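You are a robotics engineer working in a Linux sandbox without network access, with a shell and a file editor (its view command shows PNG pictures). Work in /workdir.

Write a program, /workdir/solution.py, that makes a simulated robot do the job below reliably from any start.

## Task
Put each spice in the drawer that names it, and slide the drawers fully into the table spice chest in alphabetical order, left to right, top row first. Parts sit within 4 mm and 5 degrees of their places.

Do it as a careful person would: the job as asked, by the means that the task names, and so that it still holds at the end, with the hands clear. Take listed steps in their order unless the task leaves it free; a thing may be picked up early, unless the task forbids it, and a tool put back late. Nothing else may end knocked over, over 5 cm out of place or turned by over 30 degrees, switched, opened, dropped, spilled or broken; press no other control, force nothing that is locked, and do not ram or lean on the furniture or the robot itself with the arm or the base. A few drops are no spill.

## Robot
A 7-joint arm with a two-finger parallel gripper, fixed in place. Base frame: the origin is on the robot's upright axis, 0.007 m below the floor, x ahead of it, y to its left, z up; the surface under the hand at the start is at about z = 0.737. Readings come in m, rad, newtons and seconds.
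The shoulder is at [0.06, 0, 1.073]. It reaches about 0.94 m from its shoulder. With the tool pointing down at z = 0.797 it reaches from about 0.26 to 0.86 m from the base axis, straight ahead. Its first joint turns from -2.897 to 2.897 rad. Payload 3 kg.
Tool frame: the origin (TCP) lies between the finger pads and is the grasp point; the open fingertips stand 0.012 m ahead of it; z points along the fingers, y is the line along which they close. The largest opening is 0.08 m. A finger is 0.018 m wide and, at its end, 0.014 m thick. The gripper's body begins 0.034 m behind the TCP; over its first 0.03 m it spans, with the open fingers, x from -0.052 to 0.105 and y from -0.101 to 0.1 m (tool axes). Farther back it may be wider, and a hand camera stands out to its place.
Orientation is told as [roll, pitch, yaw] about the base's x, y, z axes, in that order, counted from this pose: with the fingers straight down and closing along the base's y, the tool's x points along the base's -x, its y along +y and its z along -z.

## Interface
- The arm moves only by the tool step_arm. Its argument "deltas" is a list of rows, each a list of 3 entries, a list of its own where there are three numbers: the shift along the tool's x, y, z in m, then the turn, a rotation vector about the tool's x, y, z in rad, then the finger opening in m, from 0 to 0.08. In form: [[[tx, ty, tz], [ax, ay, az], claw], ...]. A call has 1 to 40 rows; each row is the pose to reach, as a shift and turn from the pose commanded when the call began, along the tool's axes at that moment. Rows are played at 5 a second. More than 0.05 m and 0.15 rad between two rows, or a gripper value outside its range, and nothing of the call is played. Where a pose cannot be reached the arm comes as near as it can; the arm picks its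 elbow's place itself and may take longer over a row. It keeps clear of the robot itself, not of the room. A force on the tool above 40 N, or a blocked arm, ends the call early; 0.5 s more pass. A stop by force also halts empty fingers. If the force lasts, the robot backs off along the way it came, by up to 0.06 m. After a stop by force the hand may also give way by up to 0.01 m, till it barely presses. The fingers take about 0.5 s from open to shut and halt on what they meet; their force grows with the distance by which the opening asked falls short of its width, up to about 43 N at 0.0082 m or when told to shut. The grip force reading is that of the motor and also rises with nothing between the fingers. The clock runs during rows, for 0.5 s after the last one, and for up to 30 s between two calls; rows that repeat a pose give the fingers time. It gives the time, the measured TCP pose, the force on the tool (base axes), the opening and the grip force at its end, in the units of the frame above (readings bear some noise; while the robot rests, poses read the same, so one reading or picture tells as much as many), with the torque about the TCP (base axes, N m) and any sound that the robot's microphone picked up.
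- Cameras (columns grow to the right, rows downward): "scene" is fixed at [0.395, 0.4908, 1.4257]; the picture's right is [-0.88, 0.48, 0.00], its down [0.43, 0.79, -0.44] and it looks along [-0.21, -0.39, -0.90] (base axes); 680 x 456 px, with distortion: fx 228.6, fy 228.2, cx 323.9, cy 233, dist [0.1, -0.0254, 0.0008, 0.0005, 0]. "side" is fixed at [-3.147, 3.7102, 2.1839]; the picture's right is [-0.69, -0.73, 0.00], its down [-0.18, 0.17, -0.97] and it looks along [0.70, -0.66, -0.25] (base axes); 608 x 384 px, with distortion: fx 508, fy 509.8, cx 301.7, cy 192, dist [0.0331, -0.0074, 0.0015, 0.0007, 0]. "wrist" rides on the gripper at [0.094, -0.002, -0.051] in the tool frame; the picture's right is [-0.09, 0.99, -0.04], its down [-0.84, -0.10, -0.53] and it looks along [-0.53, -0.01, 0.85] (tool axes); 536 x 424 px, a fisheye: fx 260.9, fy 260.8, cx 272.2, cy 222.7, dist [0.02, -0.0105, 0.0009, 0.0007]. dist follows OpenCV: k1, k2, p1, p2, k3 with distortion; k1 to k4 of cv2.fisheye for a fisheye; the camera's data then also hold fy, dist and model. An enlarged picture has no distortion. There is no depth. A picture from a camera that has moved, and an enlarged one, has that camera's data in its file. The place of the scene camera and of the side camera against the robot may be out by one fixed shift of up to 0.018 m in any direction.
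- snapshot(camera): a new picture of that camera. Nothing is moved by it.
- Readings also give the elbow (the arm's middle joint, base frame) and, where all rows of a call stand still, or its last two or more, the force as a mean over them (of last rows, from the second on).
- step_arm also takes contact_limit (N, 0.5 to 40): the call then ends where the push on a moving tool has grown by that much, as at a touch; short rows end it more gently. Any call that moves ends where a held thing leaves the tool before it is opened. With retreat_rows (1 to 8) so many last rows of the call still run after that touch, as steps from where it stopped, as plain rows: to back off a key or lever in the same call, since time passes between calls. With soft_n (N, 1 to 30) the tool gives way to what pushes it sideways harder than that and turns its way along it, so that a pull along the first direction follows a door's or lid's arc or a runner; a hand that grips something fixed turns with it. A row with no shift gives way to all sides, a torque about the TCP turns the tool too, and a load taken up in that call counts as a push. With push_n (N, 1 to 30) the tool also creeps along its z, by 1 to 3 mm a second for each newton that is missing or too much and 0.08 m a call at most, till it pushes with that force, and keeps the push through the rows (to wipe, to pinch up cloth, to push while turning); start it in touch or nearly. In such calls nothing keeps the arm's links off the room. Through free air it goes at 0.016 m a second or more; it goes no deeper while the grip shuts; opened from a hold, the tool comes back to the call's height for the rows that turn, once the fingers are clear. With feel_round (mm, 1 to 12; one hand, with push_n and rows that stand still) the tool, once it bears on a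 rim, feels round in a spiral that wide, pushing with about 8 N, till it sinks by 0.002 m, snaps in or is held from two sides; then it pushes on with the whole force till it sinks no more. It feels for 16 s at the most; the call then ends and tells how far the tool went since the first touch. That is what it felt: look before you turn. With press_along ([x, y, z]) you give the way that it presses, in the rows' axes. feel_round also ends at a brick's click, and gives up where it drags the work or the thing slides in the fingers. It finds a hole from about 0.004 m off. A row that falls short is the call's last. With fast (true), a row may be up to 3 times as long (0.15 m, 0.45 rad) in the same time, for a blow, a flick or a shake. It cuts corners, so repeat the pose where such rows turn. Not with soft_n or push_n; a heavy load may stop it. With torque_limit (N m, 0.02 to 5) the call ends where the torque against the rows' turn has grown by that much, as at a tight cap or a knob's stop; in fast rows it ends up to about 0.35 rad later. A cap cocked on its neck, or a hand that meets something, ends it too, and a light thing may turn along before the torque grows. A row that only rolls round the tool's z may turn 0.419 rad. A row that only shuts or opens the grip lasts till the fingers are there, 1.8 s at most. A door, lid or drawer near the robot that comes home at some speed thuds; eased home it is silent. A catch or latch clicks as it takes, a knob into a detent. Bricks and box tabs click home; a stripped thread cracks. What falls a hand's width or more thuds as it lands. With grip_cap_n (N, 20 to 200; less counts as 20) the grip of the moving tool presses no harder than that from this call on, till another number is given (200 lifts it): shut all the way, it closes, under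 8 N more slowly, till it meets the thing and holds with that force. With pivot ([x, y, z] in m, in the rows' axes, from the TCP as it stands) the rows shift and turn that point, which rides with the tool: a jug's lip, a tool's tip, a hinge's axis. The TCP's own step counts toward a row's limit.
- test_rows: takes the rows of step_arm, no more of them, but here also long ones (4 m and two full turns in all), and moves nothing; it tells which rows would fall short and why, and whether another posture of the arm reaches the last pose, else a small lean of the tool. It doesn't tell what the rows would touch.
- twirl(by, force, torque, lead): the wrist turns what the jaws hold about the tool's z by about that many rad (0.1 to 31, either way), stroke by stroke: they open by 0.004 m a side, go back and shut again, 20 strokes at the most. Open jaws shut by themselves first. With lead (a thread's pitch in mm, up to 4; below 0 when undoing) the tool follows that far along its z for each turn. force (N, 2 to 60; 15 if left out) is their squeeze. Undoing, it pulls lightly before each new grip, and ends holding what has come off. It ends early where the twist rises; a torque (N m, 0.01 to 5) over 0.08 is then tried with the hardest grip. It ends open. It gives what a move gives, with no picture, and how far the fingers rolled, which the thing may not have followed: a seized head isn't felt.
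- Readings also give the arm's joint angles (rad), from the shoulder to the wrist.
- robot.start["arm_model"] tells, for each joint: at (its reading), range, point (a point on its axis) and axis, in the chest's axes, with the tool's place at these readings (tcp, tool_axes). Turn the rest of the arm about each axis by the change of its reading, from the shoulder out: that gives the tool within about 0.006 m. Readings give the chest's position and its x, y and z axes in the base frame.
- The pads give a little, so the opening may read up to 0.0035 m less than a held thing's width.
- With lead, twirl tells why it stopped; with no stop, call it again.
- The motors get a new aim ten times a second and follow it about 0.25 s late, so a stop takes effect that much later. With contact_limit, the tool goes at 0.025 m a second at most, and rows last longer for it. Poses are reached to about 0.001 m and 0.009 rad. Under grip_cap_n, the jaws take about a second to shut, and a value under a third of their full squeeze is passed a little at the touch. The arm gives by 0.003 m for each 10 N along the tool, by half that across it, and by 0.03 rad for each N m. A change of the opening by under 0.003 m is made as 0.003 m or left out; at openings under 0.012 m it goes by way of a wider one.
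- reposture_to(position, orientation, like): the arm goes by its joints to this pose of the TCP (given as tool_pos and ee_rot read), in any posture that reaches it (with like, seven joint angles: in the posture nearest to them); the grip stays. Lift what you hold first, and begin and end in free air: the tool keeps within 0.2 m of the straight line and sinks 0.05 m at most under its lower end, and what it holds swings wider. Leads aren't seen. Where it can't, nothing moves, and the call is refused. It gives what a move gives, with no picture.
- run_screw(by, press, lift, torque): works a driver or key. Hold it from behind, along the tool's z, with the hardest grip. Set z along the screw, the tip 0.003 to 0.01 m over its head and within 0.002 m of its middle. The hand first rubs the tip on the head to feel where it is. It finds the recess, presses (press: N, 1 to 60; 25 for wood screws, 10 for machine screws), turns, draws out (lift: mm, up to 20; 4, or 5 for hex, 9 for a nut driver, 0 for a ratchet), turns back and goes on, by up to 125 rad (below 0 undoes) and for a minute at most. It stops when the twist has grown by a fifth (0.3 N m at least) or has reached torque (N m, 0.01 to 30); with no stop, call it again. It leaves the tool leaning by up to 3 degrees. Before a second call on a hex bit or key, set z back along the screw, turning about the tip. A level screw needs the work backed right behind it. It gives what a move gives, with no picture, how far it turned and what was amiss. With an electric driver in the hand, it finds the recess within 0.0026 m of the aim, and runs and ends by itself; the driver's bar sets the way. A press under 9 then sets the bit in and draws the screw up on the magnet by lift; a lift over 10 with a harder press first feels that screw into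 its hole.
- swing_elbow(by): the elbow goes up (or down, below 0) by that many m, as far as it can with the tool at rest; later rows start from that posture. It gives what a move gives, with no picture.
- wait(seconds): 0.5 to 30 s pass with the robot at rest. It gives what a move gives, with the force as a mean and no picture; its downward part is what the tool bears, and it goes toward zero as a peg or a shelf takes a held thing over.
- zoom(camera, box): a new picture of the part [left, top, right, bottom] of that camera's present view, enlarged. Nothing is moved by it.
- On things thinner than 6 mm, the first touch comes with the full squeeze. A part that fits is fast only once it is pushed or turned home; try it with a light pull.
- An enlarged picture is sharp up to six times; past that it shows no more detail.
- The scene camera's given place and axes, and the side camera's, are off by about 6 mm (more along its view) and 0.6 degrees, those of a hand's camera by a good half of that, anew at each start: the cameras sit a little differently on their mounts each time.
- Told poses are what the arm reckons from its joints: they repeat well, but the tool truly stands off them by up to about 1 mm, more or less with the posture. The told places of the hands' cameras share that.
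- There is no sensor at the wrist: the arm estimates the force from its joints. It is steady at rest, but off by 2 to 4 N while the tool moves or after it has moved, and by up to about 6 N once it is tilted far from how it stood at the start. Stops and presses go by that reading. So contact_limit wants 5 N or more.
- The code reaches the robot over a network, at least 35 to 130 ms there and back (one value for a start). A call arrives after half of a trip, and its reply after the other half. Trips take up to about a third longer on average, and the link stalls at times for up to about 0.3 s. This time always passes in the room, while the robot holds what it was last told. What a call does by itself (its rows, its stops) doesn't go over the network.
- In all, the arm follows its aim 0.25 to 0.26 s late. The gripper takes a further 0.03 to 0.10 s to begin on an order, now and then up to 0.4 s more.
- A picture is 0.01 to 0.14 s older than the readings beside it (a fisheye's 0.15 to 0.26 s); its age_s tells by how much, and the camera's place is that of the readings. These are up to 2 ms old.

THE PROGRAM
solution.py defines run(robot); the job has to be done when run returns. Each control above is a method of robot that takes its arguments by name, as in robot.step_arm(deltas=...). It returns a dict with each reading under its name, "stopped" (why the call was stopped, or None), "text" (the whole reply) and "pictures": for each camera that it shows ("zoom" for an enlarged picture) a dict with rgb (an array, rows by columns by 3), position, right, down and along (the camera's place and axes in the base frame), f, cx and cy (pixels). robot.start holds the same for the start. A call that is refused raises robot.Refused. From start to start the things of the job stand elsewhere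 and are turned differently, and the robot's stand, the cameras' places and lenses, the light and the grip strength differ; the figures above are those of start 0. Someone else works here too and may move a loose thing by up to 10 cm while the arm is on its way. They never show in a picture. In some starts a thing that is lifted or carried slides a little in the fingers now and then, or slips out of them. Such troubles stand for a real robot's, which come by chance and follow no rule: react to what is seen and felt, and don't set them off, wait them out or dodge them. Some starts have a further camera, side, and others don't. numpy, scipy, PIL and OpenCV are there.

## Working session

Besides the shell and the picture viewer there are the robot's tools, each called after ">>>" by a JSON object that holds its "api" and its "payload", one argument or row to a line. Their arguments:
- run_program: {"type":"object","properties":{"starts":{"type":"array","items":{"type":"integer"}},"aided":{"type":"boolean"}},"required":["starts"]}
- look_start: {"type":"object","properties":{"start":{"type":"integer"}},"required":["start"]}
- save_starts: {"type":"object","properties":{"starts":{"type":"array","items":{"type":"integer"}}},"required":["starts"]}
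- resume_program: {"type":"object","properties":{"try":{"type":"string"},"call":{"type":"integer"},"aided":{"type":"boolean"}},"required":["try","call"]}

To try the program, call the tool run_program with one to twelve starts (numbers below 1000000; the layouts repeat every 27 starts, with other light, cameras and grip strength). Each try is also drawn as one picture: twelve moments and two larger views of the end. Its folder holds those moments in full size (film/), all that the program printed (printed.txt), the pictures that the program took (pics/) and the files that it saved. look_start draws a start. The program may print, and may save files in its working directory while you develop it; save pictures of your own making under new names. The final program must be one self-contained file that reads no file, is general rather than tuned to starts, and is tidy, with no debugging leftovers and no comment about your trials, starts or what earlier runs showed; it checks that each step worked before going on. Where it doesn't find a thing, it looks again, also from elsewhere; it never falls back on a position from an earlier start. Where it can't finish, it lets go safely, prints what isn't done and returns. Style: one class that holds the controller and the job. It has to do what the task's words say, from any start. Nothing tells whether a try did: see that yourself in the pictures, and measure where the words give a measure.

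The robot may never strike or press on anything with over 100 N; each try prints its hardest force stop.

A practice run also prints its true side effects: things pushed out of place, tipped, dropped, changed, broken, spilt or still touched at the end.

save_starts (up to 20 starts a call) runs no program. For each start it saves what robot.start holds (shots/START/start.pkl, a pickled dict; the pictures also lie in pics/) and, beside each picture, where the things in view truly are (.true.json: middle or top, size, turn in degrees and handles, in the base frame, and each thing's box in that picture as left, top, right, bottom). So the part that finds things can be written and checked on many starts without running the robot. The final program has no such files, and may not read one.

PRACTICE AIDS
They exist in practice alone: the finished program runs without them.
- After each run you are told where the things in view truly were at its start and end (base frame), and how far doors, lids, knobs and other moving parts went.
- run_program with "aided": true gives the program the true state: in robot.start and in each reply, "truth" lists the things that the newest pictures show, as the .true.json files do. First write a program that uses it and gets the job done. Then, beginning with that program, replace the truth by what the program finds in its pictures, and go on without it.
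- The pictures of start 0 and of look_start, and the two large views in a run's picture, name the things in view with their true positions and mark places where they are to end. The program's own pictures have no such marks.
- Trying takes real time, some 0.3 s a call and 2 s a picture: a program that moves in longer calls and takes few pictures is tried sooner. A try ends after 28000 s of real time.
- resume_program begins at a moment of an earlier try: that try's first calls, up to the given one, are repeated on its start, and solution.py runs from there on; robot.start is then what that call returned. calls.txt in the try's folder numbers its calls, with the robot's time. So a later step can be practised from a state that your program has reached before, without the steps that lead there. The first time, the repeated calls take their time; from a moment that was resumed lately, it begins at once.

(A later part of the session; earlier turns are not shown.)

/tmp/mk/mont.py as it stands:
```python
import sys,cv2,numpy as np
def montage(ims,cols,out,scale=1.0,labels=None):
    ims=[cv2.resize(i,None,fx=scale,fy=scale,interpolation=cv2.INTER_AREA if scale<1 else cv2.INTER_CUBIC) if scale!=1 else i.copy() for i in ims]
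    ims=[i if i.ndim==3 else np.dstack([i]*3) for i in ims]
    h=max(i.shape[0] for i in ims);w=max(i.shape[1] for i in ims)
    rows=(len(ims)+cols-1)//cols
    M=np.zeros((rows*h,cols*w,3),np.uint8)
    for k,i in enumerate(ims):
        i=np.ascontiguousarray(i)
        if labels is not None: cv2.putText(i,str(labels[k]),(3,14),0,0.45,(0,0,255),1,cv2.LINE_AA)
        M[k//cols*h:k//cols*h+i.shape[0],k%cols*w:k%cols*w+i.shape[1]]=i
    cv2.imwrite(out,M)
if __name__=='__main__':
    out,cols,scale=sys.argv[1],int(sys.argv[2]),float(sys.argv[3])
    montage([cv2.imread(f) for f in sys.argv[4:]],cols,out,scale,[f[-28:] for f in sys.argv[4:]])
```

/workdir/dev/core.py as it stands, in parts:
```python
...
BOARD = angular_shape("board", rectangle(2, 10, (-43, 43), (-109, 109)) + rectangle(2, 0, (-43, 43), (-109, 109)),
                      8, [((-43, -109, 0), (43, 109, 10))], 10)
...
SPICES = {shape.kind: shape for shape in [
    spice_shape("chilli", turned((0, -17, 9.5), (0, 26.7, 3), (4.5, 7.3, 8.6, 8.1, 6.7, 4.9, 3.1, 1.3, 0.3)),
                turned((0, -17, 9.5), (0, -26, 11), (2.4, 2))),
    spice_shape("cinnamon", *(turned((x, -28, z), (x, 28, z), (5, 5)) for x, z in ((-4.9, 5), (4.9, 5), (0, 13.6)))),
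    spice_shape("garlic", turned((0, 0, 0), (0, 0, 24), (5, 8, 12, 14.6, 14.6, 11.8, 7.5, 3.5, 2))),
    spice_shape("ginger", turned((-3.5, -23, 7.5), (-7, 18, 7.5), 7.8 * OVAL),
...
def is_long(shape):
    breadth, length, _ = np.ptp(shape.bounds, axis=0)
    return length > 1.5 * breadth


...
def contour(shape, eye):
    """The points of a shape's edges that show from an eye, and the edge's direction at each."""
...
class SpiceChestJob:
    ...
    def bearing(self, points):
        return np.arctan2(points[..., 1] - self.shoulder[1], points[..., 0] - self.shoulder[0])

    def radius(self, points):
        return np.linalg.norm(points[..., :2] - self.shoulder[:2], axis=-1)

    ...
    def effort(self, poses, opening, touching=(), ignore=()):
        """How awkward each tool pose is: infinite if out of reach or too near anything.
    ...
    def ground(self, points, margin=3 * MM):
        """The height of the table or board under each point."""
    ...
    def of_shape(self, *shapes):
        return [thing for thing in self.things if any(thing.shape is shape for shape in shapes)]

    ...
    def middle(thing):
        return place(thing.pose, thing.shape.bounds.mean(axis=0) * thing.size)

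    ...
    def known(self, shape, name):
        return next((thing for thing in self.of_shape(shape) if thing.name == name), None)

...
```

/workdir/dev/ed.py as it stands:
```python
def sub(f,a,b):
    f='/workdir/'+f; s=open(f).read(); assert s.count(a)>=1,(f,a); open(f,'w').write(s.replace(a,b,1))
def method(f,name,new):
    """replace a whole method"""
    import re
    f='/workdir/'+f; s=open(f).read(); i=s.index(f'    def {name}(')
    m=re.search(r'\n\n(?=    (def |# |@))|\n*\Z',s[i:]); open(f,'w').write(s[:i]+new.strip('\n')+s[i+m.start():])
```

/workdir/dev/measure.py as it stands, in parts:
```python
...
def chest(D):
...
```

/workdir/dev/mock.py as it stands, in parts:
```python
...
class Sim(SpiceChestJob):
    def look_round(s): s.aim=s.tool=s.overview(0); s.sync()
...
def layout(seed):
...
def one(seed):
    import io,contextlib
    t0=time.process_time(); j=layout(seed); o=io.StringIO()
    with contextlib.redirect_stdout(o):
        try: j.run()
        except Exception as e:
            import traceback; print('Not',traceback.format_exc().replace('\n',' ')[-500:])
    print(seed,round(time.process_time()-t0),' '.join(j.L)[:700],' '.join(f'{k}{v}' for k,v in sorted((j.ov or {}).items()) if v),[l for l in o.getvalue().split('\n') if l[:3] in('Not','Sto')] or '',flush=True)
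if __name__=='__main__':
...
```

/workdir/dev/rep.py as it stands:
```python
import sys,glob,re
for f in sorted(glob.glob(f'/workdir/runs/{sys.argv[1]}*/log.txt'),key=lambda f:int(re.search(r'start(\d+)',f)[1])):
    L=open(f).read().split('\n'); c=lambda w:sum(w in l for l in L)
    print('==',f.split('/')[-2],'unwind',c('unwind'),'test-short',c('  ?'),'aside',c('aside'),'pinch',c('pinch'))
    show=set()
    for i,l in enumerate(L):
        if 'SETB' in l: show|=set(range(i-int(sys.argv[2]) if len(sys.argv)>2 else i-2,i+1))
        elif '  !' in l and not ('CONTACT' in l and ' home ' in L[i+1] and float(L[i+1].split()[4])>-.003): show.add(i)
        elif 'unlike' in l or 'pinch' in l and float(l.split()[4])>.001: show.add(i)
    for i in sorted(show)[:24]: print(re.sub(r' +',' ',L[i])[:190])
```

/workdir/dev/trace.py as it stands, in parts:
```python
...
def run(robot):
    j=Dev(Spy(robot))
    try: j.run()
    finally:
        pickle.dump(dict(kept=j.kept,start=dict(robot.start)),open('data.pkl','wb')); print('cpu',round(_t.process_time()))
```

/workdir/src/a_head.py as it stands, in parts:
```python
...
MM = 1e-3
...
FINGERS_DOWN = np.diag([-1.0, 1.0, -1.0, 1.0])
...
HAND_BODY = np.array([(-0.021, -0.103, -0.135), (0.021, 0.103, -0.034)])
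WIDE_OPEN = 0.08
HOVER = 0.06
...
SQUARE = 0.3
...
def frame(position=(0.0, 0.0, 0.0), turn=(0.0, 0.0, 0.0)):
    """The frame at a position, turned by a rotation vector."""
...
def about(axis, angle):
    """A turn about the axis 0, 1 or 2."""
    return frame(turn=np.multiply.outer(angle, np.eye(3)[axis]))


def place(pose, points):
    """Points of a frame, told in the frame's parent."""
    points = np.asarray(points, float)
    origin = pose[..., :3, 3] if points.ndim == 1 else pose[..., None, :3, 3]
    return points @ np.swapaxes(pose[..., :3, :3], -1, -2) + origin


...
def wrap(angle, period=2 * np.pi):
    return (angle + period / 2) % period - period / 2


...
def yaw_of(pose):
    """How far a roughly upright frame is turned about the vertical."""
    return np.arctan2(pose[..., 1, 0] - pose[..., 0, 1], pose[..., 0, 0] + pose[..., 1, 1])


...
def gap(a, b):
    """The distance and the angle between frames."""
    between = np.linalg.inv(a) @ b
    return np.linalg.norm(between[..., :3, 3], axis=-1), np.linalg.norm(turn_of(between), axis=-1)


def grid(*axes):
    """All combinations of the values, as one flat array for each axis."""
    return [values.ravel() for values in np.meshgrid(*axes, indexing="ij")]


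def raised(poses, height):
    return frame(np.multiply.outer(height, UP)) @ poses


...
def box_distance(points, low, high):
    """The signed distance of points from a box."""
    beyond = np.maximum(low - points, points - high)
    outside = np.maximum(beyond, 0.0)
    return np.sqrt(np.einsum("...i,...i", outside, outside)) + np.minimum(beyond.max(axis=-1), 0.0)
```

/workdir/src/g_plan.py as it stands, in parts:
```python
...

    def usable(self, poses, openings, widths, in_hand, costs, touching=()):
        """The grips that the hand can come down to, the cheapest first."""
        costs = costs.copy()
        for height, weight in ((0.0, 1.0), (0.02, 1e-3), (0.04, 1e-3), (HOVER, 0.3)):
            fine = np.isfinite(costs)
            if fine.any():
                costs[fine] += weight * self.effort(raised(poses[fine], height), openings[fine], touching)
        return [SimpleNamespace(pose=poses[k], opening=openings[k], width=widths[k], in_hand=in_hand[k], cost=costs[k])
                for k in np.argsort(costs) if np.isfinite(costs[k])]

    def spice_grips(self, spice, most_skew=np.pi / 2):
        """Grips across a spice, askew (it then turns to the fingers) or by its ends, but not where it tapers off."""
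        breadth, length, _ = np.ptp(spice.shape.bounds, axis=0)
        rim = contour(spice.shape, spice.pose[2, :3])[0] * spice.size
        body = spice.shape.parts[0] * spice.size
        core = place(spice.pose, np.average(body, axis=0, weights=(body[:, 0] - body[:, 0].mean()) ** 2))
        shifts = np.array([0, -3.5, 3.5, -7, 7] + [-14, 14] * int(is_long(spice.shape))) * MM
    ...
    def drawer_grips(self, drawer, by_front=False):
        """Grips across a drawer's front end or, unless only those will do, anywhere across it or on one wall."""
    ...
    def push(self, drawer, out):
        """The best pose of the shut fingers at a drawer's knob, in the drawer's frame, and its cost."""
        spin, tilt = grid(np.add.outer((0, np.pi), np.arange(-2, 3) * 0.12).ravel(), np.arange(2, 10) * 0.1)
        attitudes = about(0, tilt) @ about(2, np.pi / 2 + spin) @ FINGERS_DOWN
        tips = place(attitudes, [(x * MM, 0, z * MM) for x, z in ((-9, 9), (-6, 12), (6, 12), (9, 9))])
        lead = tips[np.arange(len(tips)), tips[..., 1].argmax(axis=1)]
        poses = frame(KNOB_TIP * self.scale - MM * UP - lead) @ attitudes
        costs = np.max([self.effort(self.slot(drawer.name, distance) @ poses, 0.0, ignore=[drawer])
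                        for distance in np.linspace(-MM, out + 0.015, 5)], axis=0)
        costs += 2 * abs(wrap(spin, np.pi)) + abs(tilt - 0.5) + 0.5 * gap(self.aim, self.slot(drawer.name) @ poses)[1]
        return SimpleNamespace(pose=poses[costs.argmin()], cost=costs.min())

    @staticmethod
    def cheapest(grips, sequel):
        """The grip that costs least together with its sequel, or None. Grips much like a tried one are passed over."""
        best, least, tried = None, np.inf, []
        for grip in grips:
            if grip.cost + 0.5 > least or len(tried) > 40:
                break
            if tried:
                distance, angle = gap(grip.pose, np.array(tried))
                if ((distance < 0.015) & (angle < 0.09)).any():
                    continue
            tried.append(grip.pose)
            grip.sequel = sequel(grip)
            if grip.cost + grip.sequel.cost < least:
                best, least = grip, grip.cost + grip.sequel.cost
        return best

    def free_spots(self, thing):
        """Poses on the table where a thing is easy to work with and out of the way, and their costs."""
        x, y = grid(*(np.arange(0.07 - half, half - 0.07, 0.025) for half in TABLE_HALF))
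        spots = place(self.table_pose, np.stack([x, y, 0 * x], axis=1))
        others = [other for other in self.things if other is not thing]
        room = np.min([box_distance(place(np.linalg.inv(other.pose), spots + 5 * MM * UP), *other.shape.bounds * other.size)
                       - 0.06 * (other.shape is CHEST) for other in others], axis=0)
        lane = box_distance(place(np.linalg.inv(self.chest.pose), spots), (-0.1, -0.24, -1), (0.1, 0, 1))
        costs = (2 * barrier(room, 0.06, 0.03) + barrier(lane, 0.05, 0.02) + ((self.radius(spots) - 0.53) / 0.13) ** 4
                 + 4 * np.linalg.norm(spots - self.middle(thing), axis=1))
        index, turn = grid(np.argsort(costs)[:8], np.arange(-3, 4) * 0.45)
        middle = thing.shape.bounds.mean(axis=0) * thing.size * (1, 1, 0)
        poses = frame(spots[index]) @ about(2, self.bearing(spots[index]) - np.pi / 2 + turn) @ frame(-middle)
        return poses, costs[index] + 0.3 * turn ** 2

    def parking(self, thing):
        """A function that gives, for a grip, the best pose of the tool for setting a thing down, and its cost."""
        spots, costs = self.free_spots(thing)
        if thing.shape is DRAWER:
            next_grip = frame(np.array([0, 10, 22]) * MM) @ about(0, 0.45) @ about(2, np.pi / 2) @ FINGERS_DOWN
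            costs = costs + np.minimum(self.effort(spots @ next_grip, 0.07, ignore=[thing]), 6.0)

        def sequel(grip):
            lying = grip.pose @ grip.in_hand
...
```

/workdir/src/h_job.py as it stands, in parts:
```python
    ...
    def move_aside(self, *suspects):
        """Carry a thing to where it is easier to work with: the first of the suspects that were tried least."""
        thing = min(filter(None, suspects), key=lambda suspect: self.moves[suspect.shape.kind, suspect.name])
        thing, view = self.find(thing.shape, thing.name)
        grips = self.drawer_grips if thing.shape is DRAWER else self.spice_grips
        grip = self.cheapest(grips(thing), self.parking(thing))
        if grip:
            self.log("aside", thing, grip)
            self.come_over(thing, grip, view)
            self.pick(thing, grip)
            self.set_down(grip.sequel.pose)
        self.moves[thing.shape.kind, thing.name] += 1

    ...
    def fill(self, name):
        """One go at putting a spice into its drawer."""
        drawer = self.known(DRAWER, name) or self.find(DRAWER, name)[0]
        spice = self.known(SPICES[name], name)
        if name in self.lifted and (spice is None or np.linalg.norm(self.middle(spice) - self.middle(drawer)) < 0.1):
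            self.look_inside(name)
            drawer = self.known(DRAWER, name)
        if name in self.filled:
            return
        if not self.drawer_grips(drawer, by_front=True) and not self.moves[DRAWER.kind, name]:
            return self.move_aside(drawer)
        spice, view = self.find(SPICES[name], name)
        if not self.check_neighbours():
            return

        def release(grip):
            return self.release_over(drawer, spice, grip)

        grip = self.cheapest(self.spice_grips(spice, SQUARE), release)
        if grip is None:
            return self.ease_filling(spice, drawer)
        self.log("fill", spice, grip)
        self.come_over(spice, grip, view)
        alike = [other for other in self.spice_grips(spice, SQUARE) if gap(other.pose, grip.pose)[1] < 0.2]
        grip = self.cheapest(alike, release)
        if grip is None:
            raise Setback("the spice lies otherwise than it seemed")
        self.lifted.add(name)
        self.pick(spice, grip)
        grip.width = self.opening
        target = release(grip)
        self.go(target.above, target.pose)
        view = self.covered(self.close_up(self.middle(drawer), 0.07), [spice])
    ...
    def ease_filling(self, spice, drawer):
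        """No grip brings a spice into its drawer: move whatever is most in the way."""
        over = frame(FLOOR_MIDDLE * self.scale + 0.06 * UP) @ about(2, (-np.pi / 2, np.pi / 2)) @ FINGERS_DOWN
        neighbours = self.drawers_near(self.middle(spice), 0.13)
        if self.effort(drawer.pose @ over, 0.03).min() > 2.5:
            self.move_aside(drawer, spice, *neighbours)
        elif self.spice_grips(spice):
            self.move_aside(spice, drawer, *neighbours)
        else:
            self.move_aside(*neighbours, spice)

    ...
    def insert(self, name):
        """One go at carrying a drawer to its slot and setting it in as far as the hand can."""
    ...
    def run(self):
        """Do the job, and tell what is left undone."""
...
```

>>> {"api": "run_program", "payload": {
  "starts": [25,27,28,29,30,31,32,33,34,35],
  "aided": true
}}

```text
start 25: the program ran to its end; ended at 929 s after 520 calls; force stops 0; side effects: none; picture: runs/020_start25/film.png
truly, at the start (base frame, m): chilli spice drawer middle [0.546, -0.188, 0.741], turned 150.0 degrees; dried chilli middle [0.74, 0.276, 0.741], turned -61.0 degrees; cinnamon spice drawer middle [0.538, 0.116, 0.741], turned 162.0 degrees; cinnamon bundle middle [0.76, -0.093, 0.733], turned -74.0 degrees; garlic spice drawer middle [0.608, 0.22, 0.741], turned 42.0 degrees; small garlic bulb middle [0.641, -0.322, 0.739], turned 37.0 degrees; ginger spice drawer middle [0.486, -0.01, 0.741], turned 79.0 degrees; ginger root middle [0.751, 0.463, 0.731], turned 159.0 degrees; nutmeg spice drawer middle [0.511, 0.455, 0.741], turned 125.0 degrees; large nutmeg middle [0.758, 0.222, 0.744], turned 126.0 degrees; turmeric spice drawer middle [0.44, -0.281, 0.741], turned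 -176.0 degrees; turmeric finger middle [0.792, -0.211, 0.731], turned 41.0 degrees; table spice chest middle [0.699, 0.057, 0.785], turned -64.0 degrees
truly, at the end (base frame, m): chilli spice drawer middle [0.666, 0.104, 0.816], turned -64.0 degrees; cinnamon spice drawer middle [0.69, 0.053, 0.816], turned -64.0 degrees; garlic spice drawer middle [0.714, 0.003, 0.816], turned -64.0 degrees; ginger spice drawer middle [0.666, 0.104, 0.773], turned -64.0 degrees; nutmeg spice drawer middle [0.691, 0.052, 0.773], turned -64.0 degrees; turmeric spice drawer middle [0.715, 0.002, 0.773], turned -64.0 degrees; table spice chest middle [0.7, 0.058, 0.785], turned -64.0 degrees
cpu 138

start 27: the program ran to its end; ended at 801 s after 466 calls; force stops 0; side effects: none; picture: runs/020_start27/film.png
truly, at the start (base frame, m): chilli spice drawer middle [0.344, 0.567, 0.754], turned 82.0 degrees; dried chilli middle [0.454, 0.614, 0.754], turned 141.0 degrees; cinnamon spice drawer middle [0.86, 0.078, 0.754], turned 148.0 degrees; cinnamon bundle middle [0.605, 0.319, 0.746], turned -80.0 degrees; garlic spice drawer middle [0.495, 0.357, 0.754], turned 170.0 degrees; small garlic bulb middle [0.774, 0.021, 0.75], turned -132.0 degrees; ginger spice drawer middle [0.279, 0.393, 0.754], turned -90.0 degrees; ginger root middle [0.564, 0.411, 0.744], turned -27.0 degrees; nutmeg spice drawer middle [0.646, 0.119, 0.754], turned -107.0 degrees; large nutmeg middle [0.6, 0.59, 0.746], turned -153.0 degrees; turmeric spice drawer middle [0.518, 0.199, 0.754], turned -105.0 degrees; turmeric finger middle [0.829, 0.182, 0.744], turned -138.0 degrees
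truly, at the end (base frame, m): chilli spice drawer middle [0.619, 0.48, 0.829], turned -47.0 degrees; cinnamon spice drawer middle [0.657, 0.439, 0.829], turned -47.0 degrees; garlic spice drawer middle [0.696, 0.397, 0.829], turned -47.0 degrees; ginger spice drawer middle [0.619, 0.48, 0.786], turned -47.0 degrees; nutmeg spice drawer middle [0.657, 0.438, 0.786], turned -47.0 degrees; turmeric spice drawer middle [0.695, 0.398, 0.786], turned -47.0 degrees; table spice chest middle [0.665, 0.446, 0.798], turned -47.0 degrees
cpu 127

start 28: the program did not end by itself; ended at 218 s after 145 calls; force stops 0; side effects: none; picture: runs/020_start28/film.png
truly, at the start (base frame, m): chilli spice drawer middle [0.544, -0.129, 0.751], turned 54.0 degrees; dried chilli middle [0.751, 0.559, 0.751], turned -7.0 degrees; cinnamon spice drawer middle [0.476, 0.702, 0.751], turned 136.0 degrees; cinnamon bundle middle [0.798, 0.192, 0.754], turned 70.0 degrees; garlic spice drawer middle [0.524, 0.263, 0.751], turned 144.0 degrees; small garlic bulb middle [0.687, -0.074, 0.747], turned -45.0 degrees; ginger spice drawer middle [0.399, 0.493, 0.751], turned 59.0 degrees; ginger root middle [0.64, 0.604, 0.752], turned 61.0 degrees; nutmeg spice drawer middle [0.547, 0.503, 0.751], turned 27.0 degrees; large nutmeg middle [0.566, 0.382, 0.744], turned 48.0 degrees; turmeric spice drawer middle [0.5, 0.034, 0.751], turned 180.0 degrees; turmeric finger middle [0.641, 0.084, 0.742], turned 159.0 degrees
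truly, at the end (base frame, m): chilli spice drawer middle [0.544, -0.129, 0.751], turned 54.0 degrees; dried chilli middle [0.536, -0.122, 0.745], turned 65.0 degrees; cinnamon spice drawer middle [0.476, 0.702, 0.751], turned 136.0 degrees; cinnamon bundle middle [0.47, 0.696, 0.747], turned 136.0 degrees; garlic spice drawer middle [0.524, 0.263, 0.751], turned 144.0 degrees; small garlic bulb middle [0.687, -0.074, 0.747], turned -45.0 degrees; ginger spice drawer middle [0.399, 0.493, 0.751], turned 59.0 degrees; ginger root middle [0.641, 0.604, 0.752], turned 61.0 degrees; nutmeg spice drawer middle [0.547, 0.503, 0.751], turned 27.0 degrees; large nutmeg middle [0.566, 0.382, 0.744], turned 48.0 degrees; turmeric spice drawer middle [0.5, 0.034, 0.751], turned 180.0 degrees; turmeric finger middle [0.641, 0.084, 0.742], turned 159.0 degrees; beech spice board middle [0.791, 0.088, 0.739], turned -108.0 degrees; table spice chest middle [0.72, 0.334, 0.794], turned -135.0 degrees

start 29: the program ran to its end; ended at 859 s after 485 calls; force stops 0; side effects: none; picture: runs/020_start29/film.png
truly, at the start (base frame, m): chilli spice drawer middle [0.791, 0.395, 0.75], turned -160.0 degrees; dried chilli middle [0.8, 0.202, 0.751], turned -158.0 degrees; cinnamon spice drawer middle [0.439, -0.316, 0.75], turned -164.0 degrees; cinnamon bundle middle [0.711, -0.339, 0.753], turned -171.0 degrees; garlic spice drawer middle [0.535, 0.252, 0.75], turned -168.0 degrees; small garlic bulb middle [0.804, -0.218, 0.746], turned -178.0 degrees; ginger spice drawer middle [0.539, -0.176, 0.75], turned -94.0 degrees; ginger root middle [0.517, 0.084, 0.741], turned 97.0 degrees; nutmeg spice drawer middle [0.533, 0.0, 0.75], turned 142.0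 degrees; large nutmeg middle [0.603, 0.399, 0.743], turned -141.0 degrees; turmeric spice drawer middle [0.543, -0.491, 0.75], turned 162.0 degrees; turmeric finger middle [0.569, -0.117, 0.74], turned -131.0 degrees
truly, at the end (base frame, m): chilli spice drawer middle [0.676, -0.041, 0.827], turned -44.0 degrees; cinnamon spice drawer middle [0.718, -0.081, 0.827], turned -44.0 degrees; garlic spice drawer middle [0.759, -0.12, 0.827], turned -44.0 degrees; ginger spice drawer middle [0.676, -0.041, 0.784], turned -44.0 degrees; nutmeg spice drawer middle [0.718, -0.08, 0.784], turned -44.0 degrees; turmeric spice drawer middle [0.759, -0.12, 0.784], turned -44.0 degrees; table spice chest middle [0.725, -0.073, 0.795], turned -44.0 degrees
cpu 117

start 30: the program did not end by itself; ended at 308 s after 183 calls; force stops 0; side effects: none; picture: runs/020_start30/film.png
truly, at the start (base frame, m): chilli spice drawer middle [0.672, -0.072, 0.751], turned -91.0 degrees; dried chilli middle [0.713, 0.43, 0.75], turned -68.0 degrees; cinnamon spice drawer middle [0.495, 0.059, 0.751], turned -102.0 degrees; cinnamon bundle middle [0.614, -0.146, 0.744], turned -85.0 degrees; garlic spice drawer middle [0.513, 0.318, 0.751], turned -86.0 degrees; small garlic bulb middle [0.87, -0.117, 0.756], turned -149.0 degrees; ginger spice drawer middle [0.533, 0.225, 0.751], turned 84.0 degrees; ginger root middle [0.625, 0.503, 0.742], turned -124.0 degrees; nutmeg spice drawer middle [0.526, 0.555, 0.751], turned -160.0 degrees; large nutmeg middle [0.641, 0.126, 0.744], turned 29.0 degrees; turmeric spice drawer middle [0.495, -0.149, 0.751], turned -60.0 degrees; turmeric finger middle [0.703, -0.26, 0.741], turned 112.0 degrees
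truly, at the end (base frame, m): chilli spice drawer middle [0.672, -0.072, 0.751], turned -91.0 degrees; cinnamon spice drawer middle [0.495, 0.059, 0.751], turned -102.0 degrees; cinnamon bundle middle [0.503, 0.057, 0.747], turned -106.0 degrees; garlic spice drawer middle [0.513, 0.318, 0.751], turned -86.0 degrees; small garlic bulb middle [0.521, 0.319, 0.75], turned 129.0 degrees; ginger spice drawer middle [0.533, 0.225, 0.751], turned 84.0 degrees; ginger root middle [0.525, 0.224, 0.745], turned 82.0 degrees; nutmeg spice drawer middle [0.526, 0.555, 0.751], turned -160.0 degrees; large nutmeg middle [0.641, 0.126, 0.744], turned 29.0 degrees; turmeric spice drawer middle [0.495, -0.149, 0.751], turned -60.0 degrees; table spice chest middle [0.736, 0.166, 0.793], turned -45.0 degrees; beech spice board middle [0.836, -0.133, 0.739], turned -95.0 degrees; oak spice board middle [0.719, 0.455, 0.739], turned -77.0 degrees

start 31: the program ran to its end; ended at 934 s after 542 calls; force stops 0; side effects: none; picture: runs/020_start31/film.png
truly, at the start (base frame, m): chilli spice drawer middle [0.569, 0.369, 0.739], turned 73.0 degrees; dried chilli middle [0.846, 0.218, 0.739], turned -90.0 degrees; cinnamon spice drawer middle [0.516, 0.0, 0.739], turned 153.0 degrees; cinnamon bundle middle [0.683, -0.403, 0.732], turned 83.0 degrees; garlic spice drawer middle [0.524, -0.118, 0.739], turned 71.0 degrees; ginger spice drawer middle [0.388, -0.39, 0.739], turned 169.0 degrees; ginger root middle [0.679, 0.381, 0.73], turned 145.0 degrees; nutmeg spice drawer middle [0.644, -0.196, 0.739], turned -137.0 degrees; large nutmeg middle [0.796, 0.07, 0.732], turned 132.0 degrees; turmeric spice drawer middle [0.589, 0.193, 0.739], turned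 103.0 degrees; turmeric finger middle [0.721, -0.193, 0.739], turned -118.0 degrees
truly, at the end (base frame, m): chilli spice drawer middle [0.696, 0.048, 0.814], turned -89.0 degrees; cinnamon spice drawer middle [0.698, -0.008, 0.814], turned -89.0 degrees; garlic spice drawer middle [0.699, -0.064, 0.814], turned -89.0 degrees; ginger spice drawer middle [0.696, 0.047, 0.771], turned -89.0 degrees; nutmeg spice drawer middle [0.698, -0.009, 0.771], turned -89.0 degrees; turmeric spice drawer middle [0.699, -0.063, 0.771], turned -89.0 degrees; table spice chest middle [0.708, -0.008, 0.783], turned -89.0 degrees
ginger: the arm did not get there
cpu 112

start 32: the program ran to its end; ended at 807 s after 476 calls; force stops 0; side effects: none; picture: runs/020_start32/film.png
truly, at the start (base frame, m): chilli spice drawer middle [0.5, 0.516, 0.754], turned -56.0 degrees; dried chilli middle [0.711, 0.422, 0.754], turned 82.0 degrees; cinnamon spice drawer middle [0.501, 0.036, 0.754], turned 137.0 degrees; cinnamon bundle middle [0.829, -0.228, 0.746], turned -77.0 degrees; garlic spice drawer middle [0.375, 0.521, 0.754], turned -103.0 degrees; small garlic bulb middle [0.575, 0.217, 0.75], turned 101.0 degrees; ginger spice drawer middle [0.508, -0.107, 0.754], turned 105.0 degrees; ginger root middle [0.757, 0.532, 0.744], turned -153.0 degrees; nutmeg spice drawer middle [0.645, -0.105, 0.754], turned 9.0 degrees; large nutmeg middle [0.651, 0.491, 0.757], turned 22.0 degrees; turmeric spice drawer middle [0.548, 0.309, 0.754], turned -13.0 degrees; turmeric finger middle [0.656, 0.055, 0.744], turned -92.0 degrees
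truly, at the end (base frame, m): chilli spice drawer middle [0.68, 0.206, 0.829], turned -36.0 degrees; cinnamon spice drawer middle [0.725, 0.173, 0.829], turned -36.0 degrees; garlic spice drawer middle [0.77, 0.14, 0.829], turned -36.0 degrees; ginger spice drawer middle [0.68, 0.206, 0.786], turned -36.0 degrees; nutmeg spice drawer middle [0.725, 0.173, 0.786], turned -36.0 degrees; turmeric spice drawer middle [0.769, 0.14, 0.786], turned -36.0 degrees; table spice chest middle [0.731, 0.181, 0.797], turned -36.0 degrees
cpu 111

start 33: the program did not end by itself; ended at 390 s after 292 calls; force stops 0; side effects: none; picture: runs/020_start33/film.png
truly, at the start (base frame, m): chilli spice drawer middle [0.497, -0.355, 0.744], turned -161.0 degrees; dried chilli middle [0.781, 0.212, 0.743], turned 150.0 degrees; cinnamon spice drawer middle [0.527, -0.01, 0.744], turned 91.0 degrees; cinnamon bundle middle [0.626, -0.266, 0.746], turned -142.0 degrees; garlic spice drawer middle [0.519, 0.348, 0.744], turned -111.0 degrees; small garlic bulb middle [0.668, -0.318, 0.749], turned 110.0 degrees; ginger spice drawer middle [0.598, 0.124, 0.744], turned -83.0 degrees; ginger root middle [0.783, 0.4, 0.735], turned -90.0 degrees; nutmeg spice drawer middle [0.532, 0.214, 0.744], turned 82.0 degrees; large nutmeg middle [0.541, 0.05, 0.736], turned 142.0 degrees; turmeric spice drawer middle [0.379, -0.089, 0.744], turned -95.0 degrees; turmeric finger middle [0.785, -0.173, 0.734], turned -87.0 degrees; table spice chest middle [0.702, -0.013, 0.79], turned -139.0 degrees
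truly, at the end (base frame, m): chilli spice drawer middle [0.497, -0.355, 0.744], turned -161.0 degrees; dried chilli middle [0.498, -0.36, 0.738], turned 20.0 degrees; cinnamon spice drawer middle [0.327, -0.386, 0.744], turned -171.0 degrees; cinnamon bundle middle [0.326, -0.394, 0.74], turned -165.0 degrees; garlic spice drawer middle [0.519, 0.348, 0.744], turned -111.0 degrees; small garlic bulb middle [0.668, -0.318, 0.749], turned 110.0 degrees; ginger spice drawer middle [0.598, 0.124, 0.744], turned -83.0 degrees; ginger root middle [0.783, 0.4, 0.735], turned -90.0 degrees; nutmeg spice drawer middle [0.532, 0.214, 0.744], turned 82.0 degrees; large nutmeg middle [0.541, 0.05, 0.736], turned 142.0 degrees; turmeric spice drawer middle [0.379, -0.089, 0.744], turned -95.0 degrees; turmeric finger middle [0.785, -0.173, 0.734], turned -87.0 degrees; beech spice board middle [0.649, -0.331, 0.731], turned -93.0 degrees; table spice chest middle [0.702, -0.013, 0.79], turned -139.0 degrees
chilli: the chilli is nowhere to be seen

start 34: the program ran to its end; ended at 811 s after 462 calls; force stops 0; side effects: none; picture: runs/020_start34/film.png
truly, at the start (base frame, m): chilli spice drawer middle [0.579, -0.078, 0.749], turned -18.0 degrees; dried chilli middle [0.725, 0.528, 0.747], turned -107.0 degrees; cinnamon spice drawer middle [0.368, 0.075, 0.749], turned -6.0 degrees; cinnamon bundle middle [0.577, 0.154, 0.741], turned 21.0 degrees; garlic spice drawer middle [0.568, 0.42, 0.749], turned -153.0 degrees; small garlic bulb middle [0.784, -0.048, 0.744], turned 131.0 degrees; ginger spice drawer middle [0.493, 0.081, 0.749], turned 107.0 degrees; ginger root middle [0.526, 0.636, 0.739], turned -150.0 degrees; nutmeg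 spice drawer middle [0.48, 0.546, 0.749], turned 106.0 degrees; large nutmeg middle [0.755, 0.359, 0.741], turned 156.0 degrees; turmeric spice drawer middle [0.484, 0.363, 0.749], turned 156.0 degrees; turmeric finger middle [0.48, -0.096, 0.739], turned 13.0 degrees; beech spice board middle [0.695, 0.002, 0.736], turned -91.0 degrees
truly, at the end (base frame, m): chilli spice drawer middle [0.636, 0.311, 0.823], turned -50.0 degrees; cinnamon spice drawer middle [0.672, 0.268, 0.823], turned -50.0 degrees; garlic spice drawer middle [0.708, 0.225, 0.823], turned -50.0 degrees; ginger spice drawer middle [0.636, 0.31, 0.781], turned -50.0 degrees; nutmeg spice drawer middle [0.671, 0.268, 0.781], turned -50.0 degrees; turmeric spice drawer middle [0.707, 0.226, 0.781], turned -50.0 degrees; table spice chest middle [0.68, 0.275, 0.792], turned -50.0 degrees
cpu 131

start 35: the program did not end by itself; ended at 222 s after 149 calls; force stops 0; side effects: none; picture: runs/020_start35/film.png
truly, at the start (base frame, m): chilli spice drawer middle [0.595, -0.288, 0.748], turned -99.0 degrees; dried chilli middle [0.833, 0.28, 0.748], turned 153.0 degrees; cinnamon spice drawer middle [0.605, -0.185, 0.748], turned -117.0 degrees; cinnamon bundle middle [0.78, -0.146, 0.746], turned -174.0 degrees; garlic spice drawer middle [0.623, 0.371, 0.748], turned -72.0 degrees; small garlic bulb middle [0.615, 0.099, 0.744], turned 129.0 degrees; ginger spice drawer middle [0.408, 0.073, 0.748], turned -42.0 degrees; ginger root middle [0.563, 0.476, 0.739], turned 159.0 degrees; nutmeg spice drawer middle [0.628, 0.234, 0.748], turned 122.0 degrees; large nutmeg middle [0.53, 0.082, 0.741], turned 148.0 degrees; turmeric spice drawer middle [0.457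, -0.296, 0.748], turned -103.0 degrees; turmeric finger middle [0.497, -0.143, 0.738], turned 5.0 degrees
truly, at the end (base frame, m): chilli spice drawer middle [0.595, -0.288, 0.748], turned -99.0 degrees; dried chilli middle [0.599, -0.29, 0.742], turned 81.0 degrees; cinnamon spice drawer middle [0.605, -0.185, 0.748], turned -117.0 degrees; cinnamon bundle middle [0.619, -0.19, 0.744], turned -101.0 degrees; garlic spice drawer middle [0.623, 0.371, 0.748], turned -72.0 degrees; small garlic bulb middle [0.615, 0.099, 0.744], turned 129.0 degrees; ginger spice drawer middle [0.408, 0.073, 0.748], turned -42.0 degrees; ginger root middle [0.563, 0.476, 0.739], turned 159.0 degrees; nutmeg spice drawer middle [0.628, 0.234, 0.748], turned 122.0 degrees; large nutmeg middle [0.53, 0.082, 0.741], turned 148.0 degrees; turmeric spice drawer middle [0.457, -0.296, 0.748], turned -103.0 degrees; turmeric finger middle [0.497, -0.143, 0.738], turned 5.0 degrees; table spice chest middle [0.706, 0.014, 0.792], turned -150.0 degrees; oak spice board middle [0.813, 0.285, 0.736], turned -96.0 degrees; beech spice board middle [0.796, -0.256, 0.736], turned -50.0 degrees
```

```bash
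cd /workdir && python dev/rep.py 020 3; sed 's/ D[0-9][0-9].* s[a-z]*[0-9]* //' /tmp/mk/out1.txt | grep -E '!|Not|Sto|views'; wc -l /tmp/mk/out1.txt
```

```text
== 020_start25 unwind 5 test-short 0 aside 2 pinch 2
== 020_start27 unwind 5 test-short 0 aside 0 pinch 0
== 020_start28 unwind 1 test-short 0 aside 0 pinch 0
== 020_start29 unwind 2 test-short 0 aside 2 pinch 0
== 020_start30 unwind 0 test-short 0 aside 0 pinch 0
== 020_start31 unwind 8 test-short 0 aside 1 pinch 2
165 hover ginger 0.7095 err[0.9 1.4 0.3] yaw-1.0 tilt5.7/0 age0 
168 grip ginger [0.0229, 0.0264] err[0.9 1.4 0.3] yaw-1.0 tilt5.7/0 age0 
172 ! step_arm None 0.0229 ["out of reach, approached as far as the arm can: row 1 (row 1: the arm would meet the robot's body; short by 0.021 m and 0.017 rad)"] [-1.9 -0.9 -0.2] [-2.48 0.68
172 SETBACK the arm did not get there
173 ! step_arm None 0.0229 ["out of reach, approached as far as the arm can: row 1 (row 1: the arm would meet the robot's body; short by 0.017 m and 0.0 rad)"] [-2. -0.8 -0.2] [-2.48 0.68 1.
== 020_start32 unwind 1 test-short 0 aside 0 pinch 4
== 020_start33 unwind 0 test-short 0 aside 1 pinch 2
283 release cinnamon None err[ 0.7 -0.4 -0.4] yaw179.9 tilt3.0/0 age0 
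288 inside None [0.7485, 0.6723, 0.0039] err[-0.5 -1. 0.9] yaw-0.2 tilt0.2/0 age0 

186 SETBACK the chilli is nowhere to be seen
== 020_start34 unwind 3 test-short 0 aside 0 pinch 0
== 020_start35 unwind 0 test-short 0 aside 0 pinch 2
17 77 aside:nutD !the arm did not get th@push_home/push_home/go:1678
22 /tmp/mk/out1.txt
```

```bash
cd /workdir; cat /sys/fs/cgroup/memory.max /sys/fs/cgroup/memory.peak /sys/fs/cgroup/memory.events 2>&1; free -m; ps aux --sort=-rss | head -6 | cut -c1-160; dmesg 2>&1 | tail -3; for s in 28 30 33 35; do tail -2 runs/020_start$s/log.txt | cut -c1-150; tail -1 runs/020_start$s/calls.txt; cat runs/020_start$s/printed.txt; done; df -h /workdir | tail -1; du -sh runs; ls -la --time-style=full-iso runs/020_start*/log.txt | cut -c30-
```

```text
cat: /sys/fs/cgroup/memory.max: No such file or directory
cat: /sys/fs/cgroup/memory.peak: No such file or directory
cat: /sys/fs/cgroup/memory.events: No such file or directory
               total        used        free      shared  buff/cache   available
Mem:            3984        1075        2460          13         677        2909
Swap:              0           0           0
USER       PID %CPU %MEM    VSZ   RSS TTY      STAT START   TIME COMMAND
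root         1  0.5  0.3  65660 13752 ?        S<Ll 10:45   1:14 /process_api --firecracker-init --addr 0.0.0.0:2024 --max-ws-buffer-size 32768 --block-local-co
bash: line 209: dmesg: command not found
136 release cinnamon  None err[0.2 0.  0.5] yaw-0.0 tilt2.3/0 age0 
141 inside None  [0.6804, 0.754, 0.0058] err[ 0.7 -0.9  0.3] yaw1.4 tilt0.0/0 age0 
145 218.4 s snapshot
180 fill nutmeg  cost2.1+0.7 lean0.32 q7 -1.1 r0.59 w24 out0 err[-0.1  0.7  0.1] yaw1.2 tilt0.0/0 age0 
183 hover nutmeg  0.8778 err[-0.2  0.7 -0.3] yaw2.3 tilt6.1/0 age0 
183 307.9 s zoom
283 release cinnamon  None err[ 0.7 -0.4 -0.4] yaw179.9 tilt3.0/0 age0 
288 inside None  [0.7485, 0.6723, 0.0039] err[-0.5 -1.   0.9] yaw-0.2 tilt0.2/0 age0 
292 389.9 s snapshot
chilli: the chilli is nowhere to be seen
137 pinch cinnamon D 0.0 err[-0.5  0.2  0.5] yaw0.3 tilt0.0/0 age0 
143 pinch cinnamon D 0.0 err[-0.5  0.2  0.5] yaw0.3 tilt0.0/0 age0 
149 221.8 s snapshot
/dev/vda        252G  6.1G   76G   8% /
4.0G	runs
4 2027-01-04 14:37:51.400393057 +0000 runs/020_start25/log.txt
0 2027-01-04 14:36:10.496388801 +0000 runs/020_start27/log.txt
0 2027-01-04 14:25:32.104361874 +0000 runs/020_start28/log.txt
4 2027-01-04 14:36:34.740389823 +0000 runs/020_start29/log.txt
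0 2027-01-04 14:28:57.404370534 +0000 runs/020_start30/log.txt
0 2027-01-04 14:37:04.208391066 +0000 runs/020_start31/log.txt
7 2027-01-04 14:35:55.448388166 +0000 runs/020_start32/log.txt
3 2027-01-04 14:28:35.752369620 +0000 runs/020_start33/log.txt
6 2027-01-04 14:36:07.412388671 +0000 runs/020_start34/log.txt
0 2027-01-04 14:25:35.944362036 +0000 runs/020_start35/log.txt
```

```bash
cd /workdir; pkill -f "mock.py 12 100"; sed 's/ D[0-9][0-9].* s[a-z]*[0-9]* //' /tmp/mk/out1.txt | grep -E '!|Not|Sto|views'; wc -l /tmp/mk/out1.txt
cat > /tmp/e.py <<'EOF'
import sys; sys.path.insert(0,'dev')
from ed import *
method('src/g_plan.py','usable','''
    def usable(self, poses, openings, widths, in_hand, costs, touching=()):
        """Yield the grips that the hand can come down to, the cheapest first."""
        unchecked, checked = np.argsort(costs)[:np.isfinite(costs).sum()], []
        while len(unchecked):
            batch, unchecked = unchecked[:250], unchecked[250:]
            for height, weight in ((0.0, 1.0), (0.02, 1e-3), (0.04, 1e-3), (HOVER, 0.3)):
                if len(batch):
                    costs[batch] += weight * self.effort(raised(poses[batch], height), openings[batch], touching)
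                    batch = batch[np.isfinite(costs[batch])]
            checked = sorted([*checked, *batch], key=costs.item)
            while checked and costs[checked[0]] <= costs[unchecked[:1]].min(initial=np.inf):
                k = checked.pop(0)
                yield SimpleNamespace(
                    pose=poses[k], opening=openings[k], width=widths[k], in_hand=in_hand[k], cost=costs[k])
''')
method('src/g_plan.py','spice_grips','''
    @staticmethod
    def pinches(spice, most_skew):
        """Ways for upright fingers to shut on a spice: across it, askew (it then turns to them) or by its ends.

        Gives for each the frame between the fingers, the spice's width there, its pose once pinched, and a cost.
        """
        breadth, length, _ = np.ptp(spice.shape.bounds, axis=0)
        body = spice.shape.parts[0] * spice.size
        core = place(spice.pose, np.average(body, axis=0, weights=(body[:, 0] - body[:, 0].mean()) ** 2))
        shifts = np.array([0, -3.5, 3.5, -7, 7] + [-14, 14] * int(is_long(spice.shape))) * MM
        spin, shift = grid(np.arange(24) * np.pi / 12, shifts)
        skew = wrap(spin - np.pi / 2, np.pi)
        costs = 25 * (shift / length) ** 2
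        if is_long(spice.shape):
            by_ends = abs(skew) > 1.5
            costs += np.where(by_ends, 3.0, np.where(abs(skew) < most_skew, 2.5 * abs(skew), np.inf))
            costs += 150 * abs(shift * np.sin(skew))
            skew[by_ends] = 0.0
        else:
            costs += 2 * (length / breadth - 1) * abs(np.sin(skew))
            skew[:] = 0.0
        lengthwise = np.arctan2(-spice.pose[0, 1], spice.pose[1, 1])
        frames = frame(core) @ about(2, lengthwise + spin) @ frame(np.outer(shift, (1, 0, 0)))
        rim = contour(spice.shape, spice.pose[2, :3])[0] * spice.size
        x, y, _ = np.moveaxis(place(np.linalg.inv(frames) @ spice.pose, rim), -1, 0)
        between = np.stack([abs(x) < 17 * MM, abs(x - 4 * MM) < 8 * MM, abs(x + 4 * MM) < 8 * MM])
        left, right = np.where(between, y, -1).max(axis=-1), np.where(between, y, 1).min(axis=-1)
        widths, ahead, behind = left - right
        taper = abs(ahead - behind) / (8 * MM)
        costs += np.where(taper > 1.2, np.inf, 2 * taper ** 2)
        pinched = frame(core) @ about(2, skew) @ frame(-core) @ spice.pose
        return frames @ frame(np.outer(left[0] + right[0], (0, 0.5, 0))), widths, pinched, costs

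    def spice_grips(self, spice, most_skew=np.pi / 2):
        """Grips on a spice, with the hand leaning more or less and the fingertips just over the ground."""
        frames, widths, pinched, costs = self.pinches(spice, most_skew)
        index, tilt, roll, spare = grid(
            np.flatnonzero(np.isfinite(costs)), np.arange(-10, 11) * 0.08, (0, -0.13, 0.13), (0.024, 0.01))
        widths, openings = widths[index], np.minimum(widths[index] + spare, WIDE_OPEN)
        poses = frames[index] @ about(0, roll) @ about(1, tilt) @ FINGERS_DOWN
        lift = np.full(len(poses), 3 * MM)
        for side, aside in product((-1, 1), (widths / 2, openings / 2, openings / 2 + FINGER_THICKNESS)):
            tips = place(poses, FINGERTIP + np.multiply.outer(side * aside, [(0, 1, 0)]))
            lift = np.maximum(lift, (self.ground(tips) + 1.8 * MM - tips[..., 2]).max(axis=1))
        costs = costs[index] + 1.2 * tilt ** 2 + 5 * abs(roll) + 0.6 * (spare < 0.02)
        costs += np.where(lift > 11 * MM, np.inf, (lift / 0.008) ** 2)
        poses = raised(poses, lift)
        in_hand = np.linalg.inv(poses) @ pinched[index]
        return self.usable(poses, openings, widths, in_hand, costs, [spice, *self.of_shape(BOARD)])
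''')
sub('src/a_head.py','WIDE_OPEN =','FINGERTIP = np.array([(-9, 0, 9), (-6, 0, 12), (6, 0, 12), (9, 0, 9)]) * MM\nFINGER_THICKNESS = 14.5 * MM\nWIDE_OPEN =')
sub('src/g_plan.py','place(attitudes, [(x * MM, 0, z * MM) for x, z in ((-9, 9), (-6, 12), (6, 12), (9, 9))])','place(attitudes, FINGERTIP)')
sub('src/h_job.py','if not self.drawer_grips(drawer, by_front=True) and','if not any(self.drawer_grips(drawer, by_front=True)) and')
sub('src/h_job.py','elif self.spice_grips(spice):','elif any(self.spice_grips(spice)):')
sub('src/h_job.py','''        alike = [other for other in self.spice_grips(spice, SQUARE) if gap(other.pose, grip.pose)[1] < 0.2]
''','''        alike = (other for other in self.spice_grips(spice, SQUARE) if gap(other.pose, self.aim)[1] < 0.2)
''')
sub('dev/trace.py',"print('cpu',round(_t.process_time()))","import resource; print('cpu',round(_t.process_time()),'MB',resource.getrusage(0).ru_maxrss//1024)")
sub('dev/mock.py',"print(seed,round(time.process_time()-t0),","import resource; print(seed,round(time.process_time()-t0),resource.getrusage(0).ru_maxrss//1024,")
EOF
python /tmp/e.py; dev/build.sh dev/trace.py; cd dev; python - <<'EOF'
import mock,cProfile,pstats
cProfile.run('mock.one(17)','/tmp/p'); pstats.Stats('/tmp/p').sort_stats('cumtime').print_stats(22)
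EOF
```

```text
17 77 aside:nutD !the arm did not get th@push_home/push_home/go:1678
34 124 ['Not done: fill the cinnamon drawer']
27 /tmp/mk/out1.txt
17 45 256 aside:nutD !the arm did not get th@push_home/push_home/go:1696 D383 Dd18 s300 sb46 sd15 
Mon Jan  4 14:43:13 2027    /tmp/p

         9340913 function calls (9328217 primitive calls) in 45.248 seconds

   Ordered by: cumulative time
   List reduced from 521 to 22 due to restriction <22>

   ncalls  tottime  percall  cumtime  percall filename:lineno(function)
        1    0.000    0.000   45.248   45.248 {built-in method builtins.exec}
        1    0.000    0.000   45.247   45.247 <string>:1(<module>)
        1    0.000    0.000   45.247   45.247 /workdir/dev/mock.py:65(one)
        1    0.000    0.000   45.181   45.181 /workdir/dev/core.py:1710(run)
        6    0.001    0.000   36.888    6.148 /workdir/dev/core.py:1555(fill)
     3613    7.866    0.002   34.577    0.010 /workdir/dev/core.py:379(clearance)
       20    0.006    0.000   30.605    1.530 /workdir/dev/core.py:1356(cheapest)
       90    0.001    0.000   26.518    0.295 /workdir/dev/core.py:1570(release)
       90    0.080    0.001   26.518    0.295 /workdir/dev/core.py:1293(release_over)
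   172806    7.056    0.000   21.898    0.000 /workdir/dev/core.py:114(box_distance)
   317198   13.628    0.000   13.628    0.000 {method 'reduce' of 'numpy.ufunc' objects}
   172914    0.072    0.000   12.708    0.000 {method 'max' of 'numpy.ndarray' objects}
      628    0.035    0.000   12.525    0.020 /workdir/dev/core.py:416(effort)
      929    0.069    0.000    8.879    0.010 /workdir/dev/core.py:398(hand_clearance)
       82    0.009    0.000    7.839    0.096 /workdir/dev/core.py:559(travel)
      163    0.172    0.001    7.762    0.048 /workdir/dev/core.py:506(routes)
       33    0.000    0.000    6.879    0.208 /workdir/dev/core.py:1410(go)
     1319    0.015    0.000    6.652    0.005 /workdir/dev/core.py:1213(usable)
        7    0.001    0.000    6.060    0.866 /workdir/dev/core.py:1622(insert)
   210098    5.307    0.000    5.307    0.000 {built-in method numpy._core._multiarray_umath.c_einsum}
```

```bash
cd /workdir; sed -n '/^16[0-9] /,/^200 /p' runs/020_start31/log.txt | head -14 | cut -c1-300; echo; head -8 runs/020_start33/log.txt | cut -c1-200; ls runs/020_start33/pics/*zoom.png | wc -l
```

```text
162 fill ginger  cost1.1+1.7 lean0.00 q7 -0.4 r0.73 w25 out0 err[0.7 1.6 0.5] yaw-0.2 tilt0.0/0 age0 
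165 hover ginger  0.7095 err[0.9 1.4 0.3] yaw-1.0 tilt5.7/0 age0 
168 grip ginger  [0.0229, 0.0264] err[0.9 1.4 0.3] yaw-1.0 tilt5.7/0 age0 
172   ! step_arm None 0.0229 ["out of reach, approached as far as the arm can: row 1 (row 1: the arm would meet the robot's body; short by 0.021 m and 0.017 rad)"] [-1.9 -0.9 -0.2] [-2.48  0.68  1.38  2.82 -1.37  0.68 -1.2 ]
172 SETBACK the arm did not get there
173   ! step_arm None 0.0229 ["out of reach, approached as far as the arm can: row 1 (row 1: the arm would meet the robot's body; short by 0.017 m and 0.0 rad)"] [-2.  -0.8 -0.2] [-2.48  0.68  1.38  2.82 -1.37  0.68 -1.2 ]
179   unwind [-1.8  1.   1.2  2.3 -1.3  0.9 -1.9]
186 fill ginger  cost1.1+1.7 lean0.00 q7 0.5 r0.49 w28 out0 err[1.9 0.1 0.5] yaw-0.9 tilt0.0/0 age0 
189 hover ginger  0.7079 err[1.9 0.2 1.2] yaw-1.1 tilt10.3/0 age0 
192 grip ginger  [0.0227, 0.0262] err[1.1 0.7 1.3] yaw-1.1 tilt10.3/0 age0 
196 refit ginger D 0.9215 err[ 0.2 -0.5  0.8] yaw0.5 tilt0.0/0 age0 
198 release ginger  None err[1.1 0.7 0.8] yaw-0.8 tilt10.4/0 age0 
203 inside None  [0.4543, 1.4007, 0.0104] err[1.2 0.8 0.3] yaw3.3 tilt0.0/0 age0 
207 pinch ginger D 0.0003 err[0.  0.1 0.8] yaw0.4 tilt0.0/0 age0 

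186 SETBACK the chilli is nowhere to be seen
221 fill chilli  cost0.9+1.8 lean0.00 q7 -0.7 r0.76 w18 out0 err[ 1.3 -5.1  2.3] yaw0.1 tilt0.0/9 age0 
224 hover chilli  0.7872 err[ 1.3 -4.9  2.6] yaw-0.3 tilt5.4/9 age0 
227 grip chilli  [0.0154, 0.018] err[ 0.9 -6.3  2.5] yaw-1.3 tilt5.4/9 age0 
232 refit chilli D 0.8666 err[-0.2 -0.4  0.3] yaw-0.2 tilt0.0/0 age0 
234 release chilli  None err[ 0.9 -4.4  3.4] yaw-1.1 tilt5.3/9 age0 
239 inside None  [0.4925, 0.7557, 0.0045] err[ 1.3 -8.4  1.3] yaw-2.2 tilt0.0/4 age0 
243 pinch chilli D 0.0 err[ 0.1 -0.   0.3] yaw-0.3 tilt0.0/0 age0 
45
```

```bash
cd /workdir; cat > /tmp/e.py <<'EOF'
import sys; sys.path.insert(0,'dev')
from ed import *
sub('src/a_head.py','''    beyond = np.maximum(low - points, points - high)
    outside = np.maximum(beyond, 0.0)
    return np.sqrt(np.einsum("...i,...i", outside, outside)) + np.minimum(beyond.max(axis=-1), 0.0)
''','''    beyond = np.array([np.maximum(a - along, along - b) for along, a, b in zip(np.moveaxis(points, -1, 0), low, high)])
    return np.sqrt((np.maximum(beyond, 0.0) ** 2).sum(axis=0)) + np.minimum(beyond.max(axis=0), 0.0)
''')
EOF
python /tmp/e.py; dev/build.sh dev/trace.py; python dev/mont.py view/a.png 8 0.33 $(ls runs/020_start33/pics/*zoom.png | sed -n '14,37p'); cat > dev/t7.py <<'EOF'
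from mock import *
j=layout(34); j.look_round(); s=j.known(SPICES['cinnamon'],'cinnamon')
print(j.radius(j.middle(s)),np.degrees(wrap(yaw_of(s.pose)+np.pi/2-j.bearing(j.middle(s)),np.pi)),place(np.linalg.inv(j.chest.pose),j.middle(s)),np.degrees(yaw_of(s.pose)-yaw_of(j.chest.pose)),place(np.linalg.inv(j.chest.pose),j.shoulder),[(t.name,np.linalg.norm(j.middle(t)-j.middle(s)).round(2)) for t in j.things])
EOF
python dev/t7.py
```

```text
0.7674759517113566 81.65572059864027 [0.0065 0.0812 0.0094] 70.98903744081194 [-0.1356 -0.673   0.3408] [(None, np.float64(0.1)), (None, np.float64(0.18)), (None, np.float64(0.34)), ('chilli', np.float64(0.33)), ('cinnamon', np.float64(0.28)), ('garlic', np.float64(0.36)), ('ginger', np.float64(0.45)), ('nutmeg', np.float64(0.44)), ('turmeric', np.float64(0.2)), ('chilli', np.float64(0.4)), ('cinnamon', np.float64(0.0)), ('garlic', np.float64(0.54)), ('ginger', np.float64(0.36)), ('nutmeg', np.float64(0.25)), ('turmeric', np.float64(0.17))]
```

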